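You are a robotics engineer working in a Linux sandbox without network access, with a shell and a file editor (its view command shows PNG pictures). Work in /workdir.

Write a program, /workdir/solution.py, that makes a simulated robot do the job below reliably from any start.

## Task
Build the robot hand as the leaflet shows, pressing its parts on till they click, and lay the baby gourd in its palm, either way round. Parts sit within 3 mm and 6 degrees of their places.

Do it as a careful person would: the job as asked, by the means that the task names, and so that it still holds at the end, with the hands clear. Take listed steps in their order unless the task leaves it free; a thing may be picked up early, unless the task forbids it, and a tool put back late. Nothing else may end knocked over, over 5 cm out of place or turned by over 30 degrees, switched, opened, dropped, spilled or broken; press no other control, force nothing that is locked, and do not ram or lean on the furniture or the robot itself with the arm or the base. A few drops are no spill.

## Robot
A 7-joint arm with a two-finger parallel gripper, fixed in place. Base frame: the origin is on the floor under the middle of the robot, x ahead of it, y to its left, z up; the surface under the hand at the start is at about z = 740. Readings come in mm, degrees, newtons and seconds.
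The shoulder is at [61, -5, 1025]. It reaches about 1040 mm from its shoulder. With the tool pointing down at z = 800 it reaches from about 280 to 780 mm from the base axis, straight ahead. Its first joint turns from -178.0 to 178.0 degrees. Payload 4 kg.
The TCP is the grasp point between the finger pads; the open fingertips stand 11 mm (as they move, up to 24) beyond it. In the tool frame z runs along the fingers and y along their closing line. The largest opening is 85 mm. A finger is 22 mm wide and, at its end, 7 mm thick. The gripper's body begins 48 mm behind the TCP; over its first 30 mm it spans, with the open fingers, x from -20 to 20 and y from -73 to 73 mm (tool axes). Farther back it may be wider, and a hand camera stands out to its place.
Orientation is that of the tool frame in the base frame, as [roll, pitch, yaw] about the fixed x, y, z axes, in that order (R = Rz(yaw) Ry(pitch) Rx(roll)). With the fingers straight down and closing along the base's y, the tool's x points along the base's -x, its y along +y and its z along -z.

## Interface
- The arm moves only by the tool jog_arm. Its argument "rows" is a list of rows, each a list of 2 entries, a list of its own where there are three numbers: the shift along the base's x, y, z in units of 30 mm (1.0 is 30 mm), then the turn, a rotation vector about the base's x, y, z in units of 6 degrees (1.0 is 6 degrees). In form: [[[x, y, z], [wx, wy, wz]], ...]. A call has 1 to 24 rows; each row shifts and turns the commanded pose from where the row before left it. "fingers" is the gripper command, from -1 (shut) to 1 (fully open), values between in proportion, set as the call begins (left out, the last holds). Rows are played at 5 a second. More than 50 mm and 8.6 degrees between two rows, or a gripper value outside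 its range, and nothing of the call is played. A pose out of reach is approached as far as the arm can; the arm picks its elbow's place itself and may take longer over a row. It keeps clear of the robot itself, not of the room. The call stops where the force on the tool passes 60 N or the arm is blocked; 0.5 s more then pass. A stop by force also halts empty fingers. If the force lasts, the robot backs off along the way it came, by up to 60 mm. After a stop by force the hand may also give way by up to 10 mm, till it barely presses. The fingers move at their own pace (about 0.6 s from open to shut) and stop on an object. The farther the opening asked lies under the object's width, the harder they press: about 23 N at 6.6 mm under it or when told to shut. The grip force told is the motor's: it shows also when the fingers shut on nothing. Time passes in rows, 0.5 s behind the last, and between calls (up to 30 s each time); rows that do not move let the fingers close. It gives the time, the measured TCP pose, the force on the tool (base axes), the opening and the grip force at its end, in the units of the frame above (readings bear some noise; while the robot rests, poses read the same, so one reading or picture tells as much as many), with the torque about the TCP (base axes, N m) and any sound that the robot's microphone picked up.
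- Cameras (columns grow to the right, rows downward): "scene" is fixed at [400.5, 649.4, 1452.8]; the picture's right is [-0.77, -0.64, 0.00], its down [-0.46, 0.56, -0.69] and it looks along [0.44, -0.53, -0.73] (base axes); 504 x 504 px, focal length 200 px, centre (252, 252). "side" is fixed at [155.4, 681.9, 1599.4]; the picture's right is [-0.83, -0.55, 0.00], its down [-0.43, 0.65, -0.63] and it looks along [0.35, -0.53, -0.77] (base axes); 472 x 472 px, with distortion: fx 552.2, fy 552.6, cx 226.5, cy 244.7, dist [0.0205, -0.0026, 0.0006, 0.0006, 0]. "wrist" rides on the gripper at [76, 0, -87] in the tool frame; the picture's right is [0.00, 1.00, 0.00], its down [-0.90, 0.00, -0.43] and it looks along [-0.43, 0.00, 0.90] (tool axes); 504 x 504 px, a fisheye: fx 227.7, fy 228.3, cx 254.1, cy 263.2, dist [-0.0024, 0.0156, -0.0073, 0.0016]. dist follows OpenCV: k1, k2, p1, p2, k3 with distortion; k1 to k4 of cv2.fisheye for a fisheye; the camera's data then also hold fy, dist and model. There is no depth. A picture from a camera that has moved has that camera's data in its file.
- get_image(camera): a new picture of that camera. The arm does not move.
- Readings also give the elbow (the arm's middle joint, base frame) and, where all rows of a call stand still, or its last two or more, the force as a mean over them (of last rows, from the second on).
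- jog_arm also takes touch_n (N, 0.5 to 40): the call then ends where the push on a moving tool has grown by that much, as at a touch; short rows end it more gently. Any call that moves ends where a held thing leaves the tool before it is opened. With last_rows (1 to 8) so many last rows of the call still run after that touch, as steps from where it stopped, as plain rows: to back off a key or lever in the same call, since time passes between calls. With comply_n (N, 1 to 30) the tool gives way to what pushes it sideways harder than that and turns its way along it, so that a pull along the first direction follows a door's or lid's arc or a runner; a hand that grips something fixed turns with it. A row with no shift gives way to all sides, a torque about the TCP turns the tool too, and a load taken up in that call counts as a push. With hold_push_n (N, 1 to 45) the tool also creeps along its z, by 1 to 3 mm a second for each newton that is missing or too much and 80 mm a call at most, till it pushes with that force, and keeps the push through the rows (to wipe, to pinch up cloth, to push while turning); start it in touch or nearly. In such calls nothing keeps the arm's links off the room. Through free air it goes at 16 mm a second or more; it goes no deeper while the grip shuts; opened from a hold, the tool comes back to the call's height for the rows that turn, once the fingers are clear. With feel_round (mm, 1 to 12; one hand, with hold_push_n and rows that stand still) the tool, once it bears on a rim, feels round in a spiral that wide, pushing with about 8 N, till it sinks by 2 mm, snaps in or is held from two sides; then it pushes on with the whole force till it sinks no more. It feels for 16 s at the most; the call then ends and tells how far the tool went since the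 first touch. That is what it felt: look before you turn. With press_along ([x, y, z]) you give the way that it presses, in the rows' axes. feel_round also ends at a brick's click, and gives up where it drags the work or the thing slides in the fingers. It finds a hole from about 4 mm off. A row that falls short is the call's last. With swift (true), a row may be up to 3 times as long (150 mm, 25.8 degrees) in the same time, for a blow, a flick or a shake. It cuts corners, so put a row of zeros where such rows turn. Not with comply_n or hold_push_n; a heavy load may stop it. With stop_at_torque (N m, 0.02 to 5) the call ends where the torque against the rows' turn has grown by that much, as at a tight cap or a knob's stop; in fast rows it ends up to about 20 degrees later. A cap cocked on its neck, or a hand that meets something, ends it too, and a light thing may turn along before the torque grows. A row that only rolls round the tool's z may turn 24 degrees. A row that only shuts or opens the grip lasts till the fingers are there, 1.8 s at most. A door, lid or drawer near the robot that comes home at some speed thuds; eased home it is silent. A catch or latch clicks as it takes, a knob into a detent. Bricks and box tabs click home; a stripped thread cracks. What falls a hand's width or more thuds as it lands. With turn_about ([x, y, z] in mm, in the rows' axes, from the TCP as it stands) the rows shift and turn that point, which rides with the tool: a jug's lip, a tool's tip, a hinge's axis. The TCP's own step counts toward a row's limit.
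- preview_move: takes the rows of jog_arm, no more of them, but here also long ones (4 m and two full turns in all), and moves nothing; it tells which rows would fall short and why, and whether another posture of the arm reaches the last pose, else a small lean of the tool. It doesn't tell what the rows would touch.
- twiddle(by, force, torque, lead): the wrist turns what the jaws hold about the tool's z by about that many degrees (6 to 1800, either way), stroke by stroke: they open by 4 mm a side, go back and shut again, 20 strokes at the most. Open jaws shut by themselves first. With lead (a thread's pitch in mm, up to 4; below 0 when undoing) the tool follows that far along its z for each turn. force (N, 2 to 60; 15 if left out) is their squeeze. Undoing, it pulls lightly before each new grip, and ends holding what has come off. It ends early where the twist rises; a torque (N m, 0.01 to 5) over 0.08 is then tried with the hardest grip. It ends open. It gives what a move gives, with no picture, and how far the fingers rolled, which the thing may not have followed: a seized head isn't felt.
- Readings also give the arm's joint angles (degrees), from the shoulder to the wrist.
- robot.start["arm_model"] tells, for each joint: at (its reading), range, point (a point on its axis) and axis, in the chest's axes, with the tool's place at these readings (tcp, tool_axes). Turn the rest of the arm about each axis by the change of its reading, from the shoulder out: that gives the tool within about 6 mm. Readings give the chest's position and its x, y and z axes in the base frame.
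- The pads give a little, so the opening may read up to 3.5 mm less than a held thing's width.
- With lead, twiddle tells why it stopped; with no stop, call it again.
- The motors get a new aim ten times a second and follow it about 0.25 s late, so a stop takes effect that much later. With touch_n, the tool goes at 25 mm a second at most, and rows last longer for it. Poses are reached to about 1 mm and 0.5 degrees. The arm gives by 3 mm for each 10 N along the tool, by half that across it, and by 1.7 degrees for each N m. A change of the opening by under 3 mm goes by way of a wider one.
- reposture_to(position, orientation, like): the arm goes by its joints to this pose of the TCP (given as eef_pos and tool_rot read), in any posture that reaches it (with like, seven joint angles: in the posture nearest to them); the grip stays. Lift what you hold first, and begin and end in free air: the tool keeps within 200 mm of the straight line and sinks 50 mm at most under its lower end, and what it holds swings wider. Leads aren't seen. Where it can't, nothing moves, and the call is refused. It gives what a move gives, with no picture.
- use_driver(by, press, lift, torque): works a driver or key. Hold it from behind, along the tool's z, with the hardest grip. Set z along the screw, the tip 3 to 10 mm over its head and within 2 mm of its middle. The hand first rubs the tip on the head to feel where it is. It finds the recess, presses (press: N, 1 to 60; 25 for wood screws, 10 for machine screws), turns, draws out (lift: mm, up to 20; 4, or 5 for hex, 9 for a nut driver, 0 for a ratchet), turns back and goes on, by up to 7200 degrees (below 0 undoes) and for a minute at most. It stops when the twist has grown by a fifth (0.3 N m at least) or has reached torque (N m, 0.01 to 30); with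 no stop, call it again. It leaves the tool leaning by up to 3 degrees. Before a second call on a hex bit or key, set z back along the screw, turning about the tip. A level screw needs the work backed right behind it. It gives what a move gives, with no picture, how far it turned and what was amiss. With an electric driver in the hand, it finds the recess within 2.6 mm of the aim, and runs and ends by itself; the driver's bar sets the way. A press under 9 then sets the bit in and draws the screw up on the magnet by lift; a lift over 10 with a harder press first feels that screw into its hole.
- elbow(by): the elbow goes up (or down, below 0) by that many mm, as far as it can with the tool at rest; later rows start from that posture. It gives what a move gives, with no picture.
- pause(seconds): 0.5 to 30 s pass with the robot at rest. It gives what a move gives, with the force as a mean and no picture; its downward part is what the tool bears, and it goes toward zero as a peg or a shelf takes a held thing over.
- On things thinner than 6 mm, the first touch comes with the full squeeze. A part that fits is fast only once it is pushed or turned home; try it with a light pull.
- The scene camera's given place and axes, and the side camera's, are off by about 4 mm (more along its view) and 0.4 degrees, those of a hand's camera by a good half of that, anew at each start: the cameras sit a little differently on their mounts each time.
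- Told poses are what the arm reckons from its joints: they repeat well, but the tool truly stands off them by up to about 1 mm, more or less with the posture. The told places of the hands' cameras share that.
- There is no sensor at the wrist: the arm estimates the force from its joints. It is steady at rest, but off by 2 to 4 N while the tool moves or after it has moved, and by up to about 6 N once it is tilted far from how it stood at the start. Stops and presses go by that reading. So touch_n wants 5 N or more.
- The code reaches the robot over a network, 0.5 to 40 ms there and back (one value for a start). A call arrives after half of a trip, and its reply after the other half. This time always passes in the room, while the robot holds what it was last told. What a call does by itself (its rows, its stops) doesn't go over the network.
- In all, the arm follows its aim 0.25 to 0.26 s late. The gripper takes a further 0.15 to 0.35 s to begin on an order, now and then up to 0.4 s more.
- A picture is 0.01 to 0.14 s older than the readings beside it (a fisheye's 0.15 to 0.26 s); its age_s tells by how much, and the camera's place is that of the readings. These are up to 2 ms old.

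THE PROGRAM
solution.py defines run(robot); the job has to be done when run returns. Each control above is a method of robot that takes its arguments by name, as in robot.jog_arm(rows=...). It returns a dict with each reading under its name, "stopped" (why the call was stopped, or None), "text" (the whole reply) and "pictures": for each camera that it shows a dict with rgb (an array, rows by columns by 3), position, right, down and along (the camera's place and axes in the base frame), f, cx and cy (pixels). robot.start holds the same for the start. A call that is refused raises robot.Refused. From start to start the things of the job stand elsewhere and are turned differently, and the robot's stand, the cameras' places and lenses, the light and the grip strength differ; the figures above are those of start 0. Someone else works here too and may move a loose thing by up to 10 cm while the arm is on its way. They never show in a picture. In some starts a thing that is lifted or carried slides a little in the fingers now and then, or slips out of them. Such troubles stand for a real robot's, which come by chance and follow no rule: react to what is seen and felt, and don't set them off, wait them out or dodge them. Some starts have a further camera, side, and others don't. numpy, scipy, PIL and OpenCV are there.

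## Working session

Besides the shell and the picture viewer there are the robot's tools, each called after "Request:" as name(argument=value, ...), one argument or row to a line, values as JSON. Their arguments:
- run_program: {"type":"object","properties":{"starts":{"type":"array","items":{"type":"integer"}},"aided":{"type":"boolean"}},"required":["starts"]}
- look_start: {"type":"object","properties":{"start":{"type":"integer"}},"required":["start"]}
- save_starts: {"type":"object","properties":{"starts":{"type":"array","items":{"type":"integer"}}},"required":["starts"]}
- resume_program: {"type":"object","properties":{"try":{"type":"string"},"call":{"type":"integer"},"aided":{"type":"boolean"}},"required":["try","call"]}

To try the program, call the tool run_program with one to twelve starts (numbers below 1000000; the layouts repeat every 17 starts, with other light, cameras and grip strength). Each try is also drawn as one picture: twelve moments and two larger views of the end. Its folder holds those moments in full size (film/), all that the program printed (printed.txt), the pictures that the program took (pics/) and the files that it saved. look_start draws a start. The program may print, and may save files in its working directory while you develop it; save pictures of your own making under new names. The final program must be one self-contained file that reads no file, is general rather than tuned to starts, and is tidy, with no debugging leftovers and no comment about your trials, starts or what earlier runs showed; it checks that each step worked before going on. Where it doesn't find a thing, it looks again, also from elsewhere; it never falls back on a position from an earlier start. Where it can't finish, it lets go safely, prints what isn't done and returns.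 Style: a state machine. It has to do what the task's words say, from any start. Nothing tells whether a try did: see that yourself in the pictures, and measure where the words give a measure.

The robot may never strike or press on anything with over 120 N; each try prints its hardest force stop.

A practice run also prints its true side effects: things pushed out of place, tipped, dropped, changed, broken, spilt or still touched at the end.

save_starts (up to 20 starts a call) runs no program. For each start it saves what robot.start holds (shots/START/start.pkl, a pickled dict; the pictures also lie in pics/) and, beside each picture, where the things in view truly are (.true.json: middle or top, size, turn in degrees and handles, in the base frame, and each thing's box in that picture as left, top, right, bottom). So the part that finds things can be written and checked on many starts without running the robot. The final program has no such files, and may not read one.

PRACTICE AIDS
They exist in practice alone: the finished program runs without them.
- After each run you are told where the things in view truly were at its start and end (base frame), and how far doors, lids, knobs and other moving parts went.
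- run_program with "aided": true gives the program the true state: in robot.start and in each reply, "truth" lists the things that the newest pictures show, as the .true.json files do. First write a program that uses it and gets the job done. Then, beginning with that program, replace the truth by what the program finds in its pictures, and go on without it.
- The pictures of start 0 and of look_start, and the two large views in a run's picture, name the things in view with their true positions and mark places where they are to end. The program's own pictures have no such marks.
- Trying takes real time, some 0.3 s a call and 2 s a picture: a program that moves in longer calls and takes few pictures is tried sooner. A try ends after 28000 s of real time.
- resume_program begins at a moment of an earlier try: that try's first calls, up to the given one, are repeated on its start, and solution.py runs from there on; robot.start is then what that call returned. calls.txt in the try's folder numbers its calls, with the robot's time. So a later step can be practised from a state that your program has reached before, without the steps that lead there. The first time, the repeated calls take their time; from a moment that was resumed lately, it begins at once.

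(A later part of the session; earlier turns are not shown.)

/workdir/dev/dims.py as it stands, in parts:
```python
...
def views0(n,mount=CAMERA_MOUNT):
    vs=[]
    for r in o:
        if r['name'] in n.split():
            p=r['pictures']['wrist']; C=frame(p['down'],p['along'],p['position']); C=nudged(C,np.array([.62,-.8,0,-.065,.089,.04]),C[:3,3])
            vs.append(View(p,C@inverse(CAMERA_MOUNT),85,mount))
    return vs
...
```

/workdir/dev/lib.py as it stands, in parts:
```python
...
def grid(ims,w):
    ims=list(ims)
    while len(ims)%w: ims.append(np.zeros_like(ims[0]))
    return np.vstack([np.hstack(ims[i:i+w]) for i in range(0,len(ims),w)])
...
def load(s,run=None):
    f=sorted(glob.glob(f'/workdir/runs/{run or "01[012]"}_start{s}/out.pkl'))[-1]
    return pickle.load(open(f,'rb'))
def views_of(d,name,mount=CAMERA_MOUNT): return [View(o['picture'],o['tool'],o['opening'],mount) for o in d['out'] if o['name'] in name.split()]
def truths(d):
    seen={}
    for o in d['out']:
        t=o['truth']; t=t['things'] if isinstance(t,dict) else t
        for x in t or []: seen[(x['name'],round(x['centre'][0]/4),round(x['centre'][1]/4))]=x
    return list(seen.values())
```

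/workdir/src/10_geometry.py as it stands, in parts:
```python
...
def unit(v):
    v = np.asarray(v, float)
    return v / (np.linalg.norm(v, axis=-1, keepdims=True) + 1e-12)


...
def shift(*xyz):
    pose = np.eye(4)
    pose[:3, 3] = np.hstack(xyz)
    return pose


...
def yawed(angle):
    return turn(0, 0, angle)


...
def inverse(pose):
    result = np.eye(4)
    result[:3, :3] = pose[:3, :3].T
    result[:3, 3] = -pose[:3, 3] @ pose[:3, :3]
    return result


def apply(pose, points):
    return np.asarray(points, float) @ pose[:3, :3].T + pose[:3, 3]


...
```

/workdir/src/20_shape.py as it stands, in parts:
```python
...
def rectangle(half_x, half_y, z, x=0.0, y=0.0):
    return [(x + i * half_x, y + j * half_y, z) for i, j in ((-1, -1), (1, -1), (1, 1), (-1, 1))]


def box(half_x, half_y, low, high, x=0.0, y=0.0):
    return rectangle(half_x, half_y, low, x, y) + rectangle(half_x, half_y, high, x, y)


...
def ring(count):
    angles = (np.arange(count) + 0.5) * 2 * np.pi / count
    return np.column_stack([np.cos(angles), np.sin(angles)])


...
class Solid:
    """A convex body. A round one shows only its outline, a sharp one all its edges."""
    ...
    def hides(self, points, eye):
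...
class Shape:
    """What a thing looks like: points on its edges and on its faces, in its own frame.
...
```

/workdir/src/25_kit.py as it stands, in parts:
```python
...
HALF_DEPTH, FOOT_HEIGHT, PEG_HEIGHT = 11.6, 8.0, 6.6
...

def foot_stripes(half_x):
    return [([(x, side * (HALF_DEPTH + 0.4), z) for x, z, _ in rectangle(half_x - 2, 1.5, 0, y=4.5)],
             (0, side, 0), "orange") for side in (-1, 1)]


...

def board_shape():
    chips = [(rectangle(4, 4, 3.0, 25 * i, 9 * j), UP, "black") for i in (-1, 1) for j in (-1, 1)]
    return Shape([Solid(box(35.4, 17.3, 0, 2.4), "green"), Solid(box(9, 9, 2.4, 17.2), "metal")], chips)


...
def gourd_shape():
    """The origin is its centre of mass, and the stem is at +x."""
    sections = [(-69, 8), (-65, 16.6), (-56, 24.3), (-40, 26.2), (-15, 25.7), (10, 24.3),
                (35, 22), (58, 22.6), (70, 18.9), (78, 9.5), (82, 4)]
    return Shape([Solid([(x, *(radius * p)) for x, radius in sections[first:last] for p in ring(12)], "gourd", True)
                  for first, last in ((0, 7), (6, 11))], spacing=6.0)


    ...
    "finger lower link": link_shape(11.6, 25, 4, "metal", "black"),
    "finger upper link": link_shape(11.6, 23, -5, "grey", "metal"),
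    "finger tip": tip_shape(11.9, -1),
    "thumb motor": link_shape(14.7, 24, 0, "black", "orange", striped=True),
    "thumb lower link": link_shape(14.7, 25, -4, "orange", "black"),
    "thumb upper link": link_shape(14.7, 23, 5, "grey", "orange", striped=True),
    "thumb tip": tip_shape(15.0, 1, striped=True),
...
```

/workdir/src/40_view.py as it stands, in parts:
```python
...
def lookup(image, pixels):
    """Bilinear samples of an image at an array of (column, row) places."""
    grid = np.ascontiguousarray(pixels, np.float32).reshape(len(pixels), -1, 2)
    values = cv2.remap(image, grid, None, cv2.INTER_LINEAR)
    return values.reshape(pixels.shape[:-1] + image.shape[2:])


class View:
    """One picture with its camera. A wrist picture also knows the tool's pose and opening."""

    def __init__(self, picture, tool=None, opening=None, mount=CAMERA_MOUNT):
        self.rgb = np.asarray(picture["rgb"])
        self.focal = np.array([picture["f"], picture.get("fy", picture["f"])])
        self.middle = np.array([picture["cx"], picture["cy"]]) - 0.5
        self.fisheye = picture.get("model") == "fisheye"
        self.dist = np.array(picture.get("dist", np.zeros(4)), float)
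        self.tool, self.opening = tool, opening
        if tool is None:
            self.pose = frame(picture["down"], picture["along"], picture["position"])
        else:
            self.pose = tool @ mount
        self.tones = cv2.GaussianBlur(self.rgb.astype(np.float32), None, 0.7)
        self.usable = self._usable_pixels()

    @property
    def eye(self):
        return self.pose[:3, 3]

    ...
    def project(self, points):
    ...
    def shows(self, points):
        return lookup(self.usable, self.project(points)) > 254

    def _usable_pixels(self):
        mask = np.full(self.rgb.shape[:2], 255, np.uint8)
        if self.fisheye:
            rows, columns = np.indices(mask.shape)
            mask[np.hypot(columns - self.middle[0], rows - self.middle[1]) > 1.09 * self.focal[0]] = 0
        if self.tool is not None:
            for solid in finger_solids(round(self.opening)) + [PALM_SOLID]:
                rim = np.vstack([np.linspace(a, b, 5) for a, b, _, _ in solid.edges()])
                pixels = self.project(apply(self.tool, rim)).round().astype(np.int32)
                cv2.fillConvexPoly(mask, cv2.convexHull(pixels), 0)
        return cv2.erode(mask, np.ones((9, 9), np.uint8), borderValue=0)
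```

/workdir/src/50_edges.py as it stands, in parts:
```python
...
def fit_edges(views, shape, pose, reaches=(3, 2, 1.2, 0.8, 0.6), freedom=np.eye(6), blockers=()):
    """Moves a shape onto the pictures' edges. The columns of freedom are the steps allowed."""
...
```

View /workdir/v/a.png

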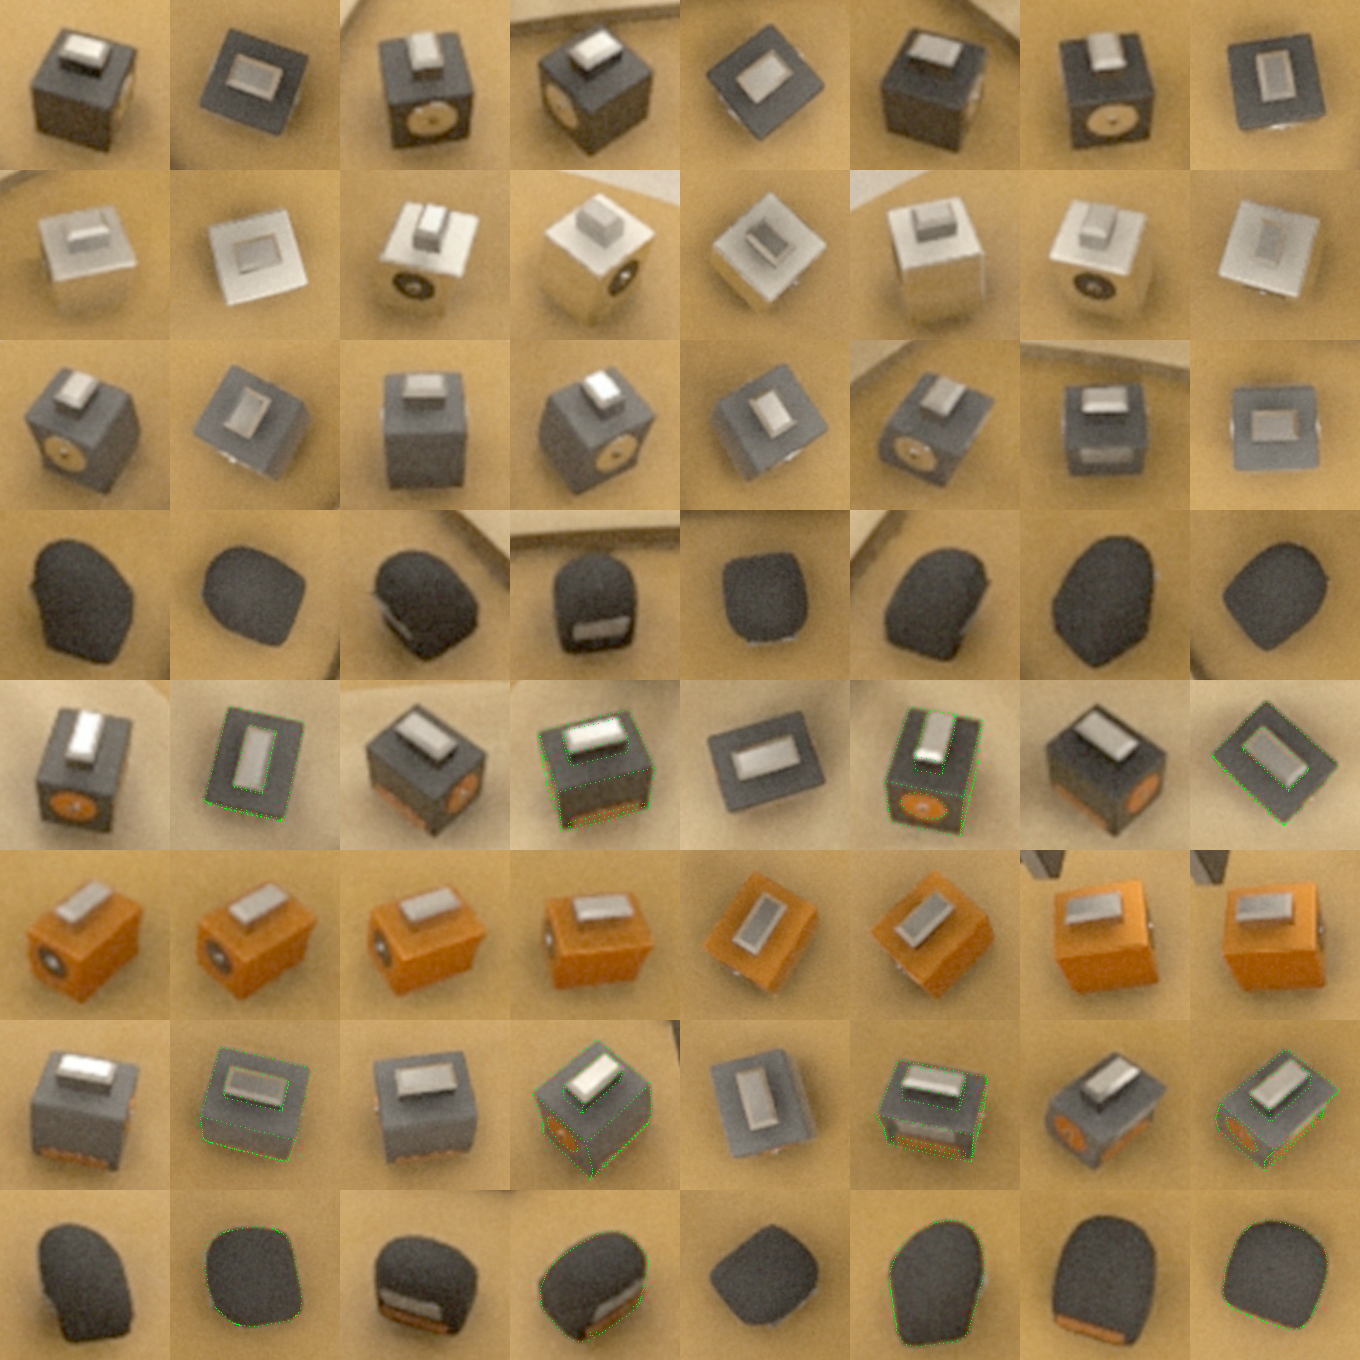

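```bash
cd /workdir && cat > dev/t7.py <<'E'
exec(open('/workdir/dev/dims.py').read())
M=shift(0,0,-3.2)@np.load('dev/mount0.npy')
ims=[]
for n,way,sl,xyz,yaw in [('fu',-1,5/15,(365.18,276.85,740),-76),('ft',-1,2.5/11,(641.02,270.52,740),93.7),('tm',1,0,(463.96,-284.49,749),-138.1),('tu',1,5/15,(671.59,-408.98,740),132),('tt',1,2.5/11,(687.59,-171.1,740),-95.6)]:
    vs=views0(n,M); T=shift(xyz)@yawed(yaw)
    X,Z=np.meshgrid(np.arange(-20,20,.2),np.arange(25,-5,-.2)); P=apply(T,np.stack([X,way*(12.2+np.maximum(Z-8,0)*sl),Z],-1))
    vs.sort(key=lambda v:-way*unit(apply(inverse(T),v.eye))[1])
    for v in vs[:2]:
        im=(255*(lookup(v.rgb[...,::-1].copy(),v.project(P))/255)**.6).astype(np.uint8)
        im[::25,:8]=(0,255,0); im[:8,::25]=(0,255,0); im[125,::3]=(0,255,0); ims.append(im)
cv2.imwrite('v/a.png',grid(ims[0::2]+ims[1::2],5))
# colour statistics
def feats(v):
    l=np.log(v.tones+8); f=np.stack([l[...,1],l[...,0]-l[...,1],l[...,1]-l[...,2]],-1)
    m=(v.usable>0)&(abs(f[...,1]-.35)<.1)&(abs(f[...,2]-.78)<.15)
    ref=np.median(f[m],0); return (f-ref).astype(np.float32),ref
from collections import defaultdict
S=defaultdict(list); refs=[]
for s in (1,3,4,5,6,7,8,9,10,11,12,13,16):
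    d=load(s); vs=views_of(d,'survey'); F=[feats(v) for v in vs]; r=np.array([f[1] for f in F]); print(s,r.mean(0),r.std(0))
    for t in truths(d):
        if t['tilt']>3 or t['name'] not in SHAPES: continue
        sh=SHAPES[t['name']]; T=shift(t['centre'][:2],t['foot_top_z'][0]+(24 if 'gourd' in t['name'] else 0))@yawed(t['yaw'])@shift(-sh.centre[:2],0)
        ids=[i for i in np.argsort([np.linalg.norm(v.eye-T[:3,3]) for v in vs]) if vs[i].shows(apply(T,sh.corners)).all()][:4]
        if len(ids)<3: continue
        T=fit_edges([vs[i] for i in ids],sh,T,(4,3,2,1),np.eye(6)[:,[0,1,2,5]])
        for i in ids:
            v=vs[i]; eye=apply(inverse(T),v.eye); w=(unit(eye-sh.skin)*sh.skin_areas).sum(1); k=w>0
            for so in sh.solids: k&=~so.hides(sh.skin,eye)
            f=lookup(F[i][0],v.project(apply(T,sh.skin)))
            for c in set(sh.skin_colours):
                for up in (0,1):
                    m=k&(sh.skin_colours==c)&((unit(sh.skin_areas)[:,2]>.5)==up)&(np.random.rand(len(k))<w/9)
                    S[t['name'],c,up]+=list(f[m])
            for rr in (4,25):
                P=apply(T,np.c_[ring(20)*(np.hypot(*sh.corners[:,:2].T).max()+rr),np.zeros(20)]); m=v.shows(P)
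                if 'finger' in t['name']:
                    for so in sh.solids: m&=~so.hides(apply(inverse(T),P),eye)
                    S['bg',str(t['foot_top_z'][0]>745),rr]+=list(lookup(F[i][0],v.project(P))[m])
for k in sorted(S):
    a=np.array(S[k])
    if len(a)>20: print(k,len(a),*np.percentile(a,[5,25,50,75,95],axis=0).T)
E
time python3 dev/t7.py
```

```text
1 [4.89 0.36 0.73] [0.05 0.   0.02]
3 [5.01 0.33 0.76] [0.06 0.01 0.03]
4 [4.84 0.34 0.79] [0.06 0.01 0.03]
5 [4.97 0.35 0.8 ] [0.07 0.01 0.04]
6 [4.76 0.37 0.74] [0.06 0.01 0.02]
7 [4.75 0.33 0.75] [0.07 0.01 0.02]
8 [4.78 0.33 0.75] [0.06 0.01 0.03]
9 [4.66 0.34 0.77] [0.08 0.01 0.02]
10 [4.7  0.33 0.76] [0.06 0.   0.03]
11 [4.73 0.38 0.74] [0.07 0.01 0.03]
12 [4.69 0.37 0.77] [0.04 0.01 0.04]
13 [4.77 0.36 0.77] [0.06 0.   0.03]
16 [4.7  0.35 0.74] [0.05 0.   0.03]
('baby gourd', 'gourd', 0) 4202 [-0.47 -0.13  0.06  0.23  0.38] [-0.4  -0.36 -0.31 -0.24 -0.13] [-0.1   0.15  0.29  0.38  0.47]
('baby gourd', 'gourd', 1) 4824 [0.11 0.26 0.33 0.41 0.52] [-0.41 -0.39 -0.38 -0.36 -0.27] [-0.05  0.13  0.23  0.31  0.38]
('bg', 'False', 4) 4951 [-0.44 -0.27 -0.18 -0.11 -0.01] [-0.04 -0.01 -0.    0.01  0.02] [-0.2  -0.09 -0.04 -0.    0.05]
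('bg', 'False', 25) 5982 [-0.34 -0.08 -0.02  0.03  0.11] [-0.07 -0.01 -0.    0.01  0.02] [-0.26 -0.06 -0.02  0.02  0.06]
('bg', 'True', 4) 2476 [-0.26 -0.07  0.03  0.13  0.23] [-0.15 -0.13 -0.11 -0.1  -0.  ] [-0.4  -0.36 -0.33 -0.29 -0.06]
('bg', 'True', 25) 2971 [-0.17  0.07  0.18  0.26  0.35] [-0.15 -0.14 -0.12 -0.1   0.01] [-0.39 -0.34 -0.31 -0.27 -0.  ]
('driver board', 'black', 1) 1011 [-0.92 -0.73 -0.57 -0.44 -0.16] [-0.73 -0.6  -0.49 -0.4  -0.31] [-0.57 -0.48 -0.4  -0.33 -0.25]
('driver board', 'green', 0) 339 [-0.57 -0.36 -0.25 -0.15  0.01] [-0.32 -0.25 -0.2  -0.15 -0.04] [-0.36 -0.28 -0.15 -0.09  0.02]
('driver board', 'green', 1) 5507 [-0.61 -0.44 -0.35 -0.24  0.15] [-0.91 -0.75 -0.59 -0.43 -0.27] [-0.53 -0.35 -0.27 -0.2  -0.12]
('driver board', 'metal', 0) 764 [-0.72 -0.55 -0.44 -0.28  0.13] [-0.72 -0.53 -0.39 -0.32 -0.21] [-0.59 -0.48 -0.37 -0.28 -0.14]
('driver board', 'metal', 1) 1082 [-0.17 -0.04  0.1   0.3   0.47] [-0.35 -0.31 -0.28 -0.26 -0.21] [-0.68 -0.63 -0.6  -0.57 -0.48]
('finger lower link', 'black', 0) 1016 [-1.17 -0.91 -0.67 -0.44 -0.11] [-0.17 -0.1  -0.06  0.    0.06] [-0.48 -0.32 -0.21 -0.06  0.16]
('finger lower link', 'metal', 0) 6093 [-0.57 -0.37 -0.2  -0.04  0.19] [-0.25 -0.14 -0.1  -0.02  0.02] [-0.59 -0.41 -0.29 -0.11  0.06]
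('finger lower link', 'metal', 1) 6275 [-0.06  0.09  0.21  0.39  0.58] [-0.29 -0.26 -0.25 -0.23 -0.18] [-0.64 -0.61 -0.59 -0.56 -0.48]
('finger motor', 'black', 0) 4499 [-1.49 -1.22 -0.99 -0.73 -0.39] [-0.16 -0.09 -0.03  0.01  0.05] [-0.48 -0.33 -0.19 -0.06  0.08]
('finger motor', 'black', 1) 4173 [-1.13 -0.96 -0.79 -0.6  -0.25] [-0.27 -0.24 -0.21 -0.15 -0.06] [-0.64 -0.6  -0.56 -0.45 -0.27]
('finger motor', 'metal', 0) 1218 [-1.16 -0.8  -0.51 -0.33 -0.09] [-0.26 -0.23 -0.16 -0.07 -0.02] [-0.63 -0.58 -0.48 -0.3  -0.12]
('finger motor', 'metal', 1) 955 [-0.24 -0.06  0.09  0.27  0.53] [-0.31 -0.27 -0.25 -0.22 -0.17] [-0.67 -0.63 -0.61 -0.58 -0.49]
('finger tip', 'black', 0) 3923 [-1.68 -1.42 -1.21 -0.9  -0.46] [-0.23 -0.19 -0.13 -0.05  0.01] [-0.6  -0.53 -0.42 -0.25 -0.07]
('finger tip', 'black', 1) 3399 [-1.36 -1.18 -1.07 -0.95 -0.49] [-0.27 -0.25 -0.22 -0.15 -0.05] [-0.64 -0.61 -0.58 -0.45 -0.21]
('finger upper link', 'grey', 0) 3538 [-1.06 -0.82 -0.66 -0.5  -0.28] [-0.24 -0.18 -0.13 -0.07 -0.  ] [-0.61 -0.51 -0.41 -0.3  -0.11]
('finger upper link', 'grey', 1) 3513 [-0.67 -0.54 -0.44 -0.34 -0.14] [-0.29 -0.27 -0.25 -0.21 -0.13] [-0.67 -0.64 -0.61 -0.54 -0.42]
('finger upper link', 'metal', 0) 1131 [-0.78 -0.57 -0.42 -0.27 -0.06] [-0.28 -0.24 -0.16 -0.08 -0.03] [-0.65 -0.59 -0.46 -0.33 -0.14]
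('finger upper link', 'metal', 1) 786 [-0.2  -0.04  0.1   0.27  0.57] [-0.31 -0.27 -0.25 -0.23 -0.18] [-0.68 -0.64 -0.61 -0.58 -0.49]
('palm cover', 'metal', 0) 1226 [-0.28 -0.08  0.07  0.22  0.41] [-0.28 -0.26 -0.23 -0.17 -0.1 ] [-0.64 -0.59 -0.55 -0.47 -0.3 ]
('palm cover', 'metal', 1) 7902 [0.04 0.17 0.29 0.56 0.71] [-0.32 -0.27 -0.25 -0.24 -0.21] [-0.65 -0.62 -0.6  -0.58 -0.54]
('palm pad', 'pale', 0) 2025 [-0.8  -0.56 -0.36 -0.19 -0.03] [-0.23 -0.21 -0.19 -0.15 -0.1 ] [-0.58 -0.52 -0.48 -0.42 -0.33]
('palm pad', 'pale', 1) 5871 [0.02 0.12 0.18 0.23 0.33] [-0.28 -0.27 -0.26 -0.25 -0.23] [-0.62 -0.6  -0.58 -0.56 -0.52]
real	0m6.479s
user	0m6.220s
sys	0m0.386s
```

View /workdir/v/a.png

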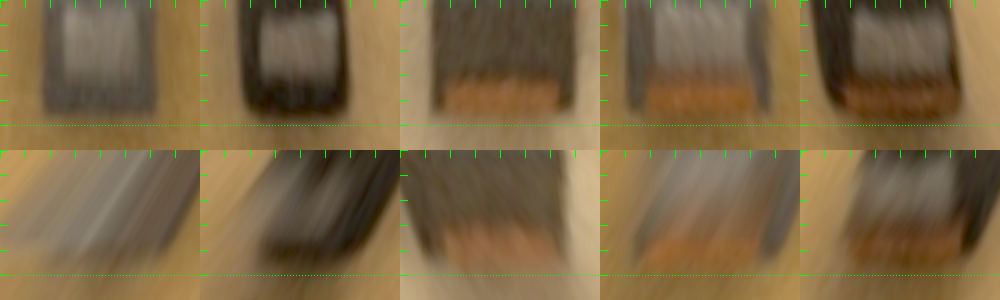

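```bash
cd /workdir && python3 - <<'E'
import re
p='src/25_kit.py'; s=open(p).read()
a=s.index('def foot_stripes'); b=s.index('def board_shape')
s=s[:a]+'''def face_mark(half_x, side, low, high, colour):
    """A patch on a front or back face; low and high are its (distance from the middle, height)."""
    corners = [(x * half_x, side * y, z) for x, (y, z) in ((-1, low), (1, low), (1, high), (-1, high))]
    return corners, (0, side * (high[1] - low[1]), low[0] - high[0]), colour


THUMB_STRIPES = [face_mark(11.5, side, (12.1, 1), (12.1, 7), "orange") for side in (-1, 1)]


def link_shape(half_x, height, lean, colour, hub_colour, marks=()):
    knee, top = rectangle(half_x, HALF_DEPTH, FOOT_HEIGHT), rectangle(half_x, HALF_DEPTH, height, y=lean)
    solids = [Solid(box(half_x, HALF_DEPTH, 0, FOOT_HEIGHT), colour), Solid(knee + top, colour),
              Solid(box(half_x - 5.9, 4, height, height + PEG_HEIGHT, y=lean), "metal")]
    hubs = [([(side * (half_x + 0.5), lean / 2 + y, 15.3 + z) for y, z in 7.1 * ring(12)], (side, 0, 0), hub_colour)
            for side in (-1, 1)]
    return Shape(solids, [*hubs, *marks])


def upper_link_shape(half_x, way, hub_colour, marks=()):
    sensor = face_mark(0.65 * half_x, way, (12.4, 9), (16.1, 20), "pale")
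    return link_shape(half_x, 23, 5 * way, "grey", hub_colour, [sensor, *marks])


def tip_shape(half_x, way, marks=()):
    sections = [(0, 1.0, 11.85, 0, 0.45), (8, 1.0, 11.85, 0, 0.45), (19, 0.98, 11.4, 2.9, 0.55),
                (26, 0.82, 9.95, 5.9, 0.65), (30, 0.61, 7.6, 6.6, 0.75), (32, 0.28, 3.4, 5.0, 0.75)]
    circle = ring(16) / abs(ring(16)).max()
    corners = [(x * width * half_x, y * half_y + way * lean, z) for z, width, half_y, lean, power in sections
               for x, y in np.sign(circle) * abs(circle) ** power]
    sensor = face_mark(0.64 * half_x, way, (13.4, 9), (15.2, 21), "pale")
    return Shape([Solid(corners, "black", round_=True)], [sensor, *marks])


'''+s[b:]
s=s.replace('link_shape(11.6, 23, -5, "grey", "metal")','upper_link_shape(11.6, -1, "metal")').replace('link_shape(14.7, 23, 5, "grey", "orange", striped=True)','upper_link_shape(14.7, 1, "orange", THUMB_STRIPES)').replace('striped=True','THUMB_STRIPES')
s=s.replace('"gourd", True','"green", True')
open(p,'w').write(s)
p='src/40_view.py'; s=open(p).read()
s=s.replace('''class View:''','''def ramp(value, start, end):
    return np.clip((value - start) / (end - start), 0, 1)


def log_colours(tones):
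    """Brightness, red over green and green over blue, as logarithms."""
    red, green, blue = np.moveaxis(np.log(tones + 8), -1, 0)
    return np.stack([green, red - green, green - blue], -1)


TABLE_HUE = np.array([0.35, 0.76])
TABLE, WOOD, BLACK, GREY, LIGHT, ORANGE, GREEN = range(7)


def colour_classes(colours):
    """Shares of the seven classes above, from log colours relative to the table's."""
    greyness = colours[..., 2] / -0.6
    redness = colours[..., 1] + 0.25 * greyness
    shade = colours[..., 0] - 0.5 * greyness
    orange, green = ramp(redness, 0.08, 0.18), ramp(redness, -0.08, -0.18)
    plain = 1 - orange - green
    dark, black = plain * ramp(shade, -0.55, -0.8), plain * ramp(shade, -1.0, -1.3)
    light = (plain - dark) * ramp(greyness, 0.68, 0.85)
    wood = (plain - dark - light) * ramp(greyness, 0.2, 0.36)
    return np.stack([plain - dark - light - wood, wood, black, dark - black, light, orange, green], -1)


class View:''')
s=s.replace('''        self.usable = self._usable_pixels()
''','''        self.usable = self._usable_pixels()
        self.table_colour = self._table_colour()
''')
s=s.replace('''    def _usable_pixels(self):''','''    def classes(self, points):
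        """The colour classes seen at the points; all zero where the picture doesn't show them."""
        pixels = self.project(points)
        colours = log_colours(lookup(self.tones, pixels)) - self.table_colour
        return colour_classes(colours) * (lookup(self.usable, pixels) > 254)[..., None]

    def _table_colour(self):
        colours = log_colours(self.tones[::4, ::4][self.usable[::4, ::4] > 0])
        table = colours[(abs(colours[:, 1:] - TABLE_HUE) < (0.1, 0.16)).all(1)]
        return np.median(table, 0) if len(table) > 50 else np.float32([np.median(colours[:, 0]), *TABLE_HUE])

    def _usable_pixels(self):''')
open(p,'w').write(s)
E
cat > dev/t8.py <<'E'
exec(open('/workdir/dev/lib.py').read())
ims=[]
PAL=np.array([(30,110,170),(130,190,220),(0,0,0),(110,110,110),(255,255,255),(0,0,255),(0,255,0)],float)
for s in (1,3,4,5,6,7,8,10,11,12,13,16):
    d=load(s); t0=time.time()
    X,Y=np.meshgrid(np.arange(1150,-200,-4.),np.arange(1000,-1000,-4.),indexing='ij'); G=np.stack([X,Y,X*0+746],-1)
    vs=views_of(d,'over survey')
    c=sum(v.classes(G)*((300/np.linalg.norm(G-v.eye,axis=-1))**3)[...,None] for v in vs); c/=c.sum(-1,keepdims=True)+1e-6
    ims.append((c@PAL).astype(np.uint8))
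print(time.time()-t0)
cv2.imwrite('v/a.png',grid(ims,3))
E
python3 dev/t8.py
```

```text
0.6827306747436523
```

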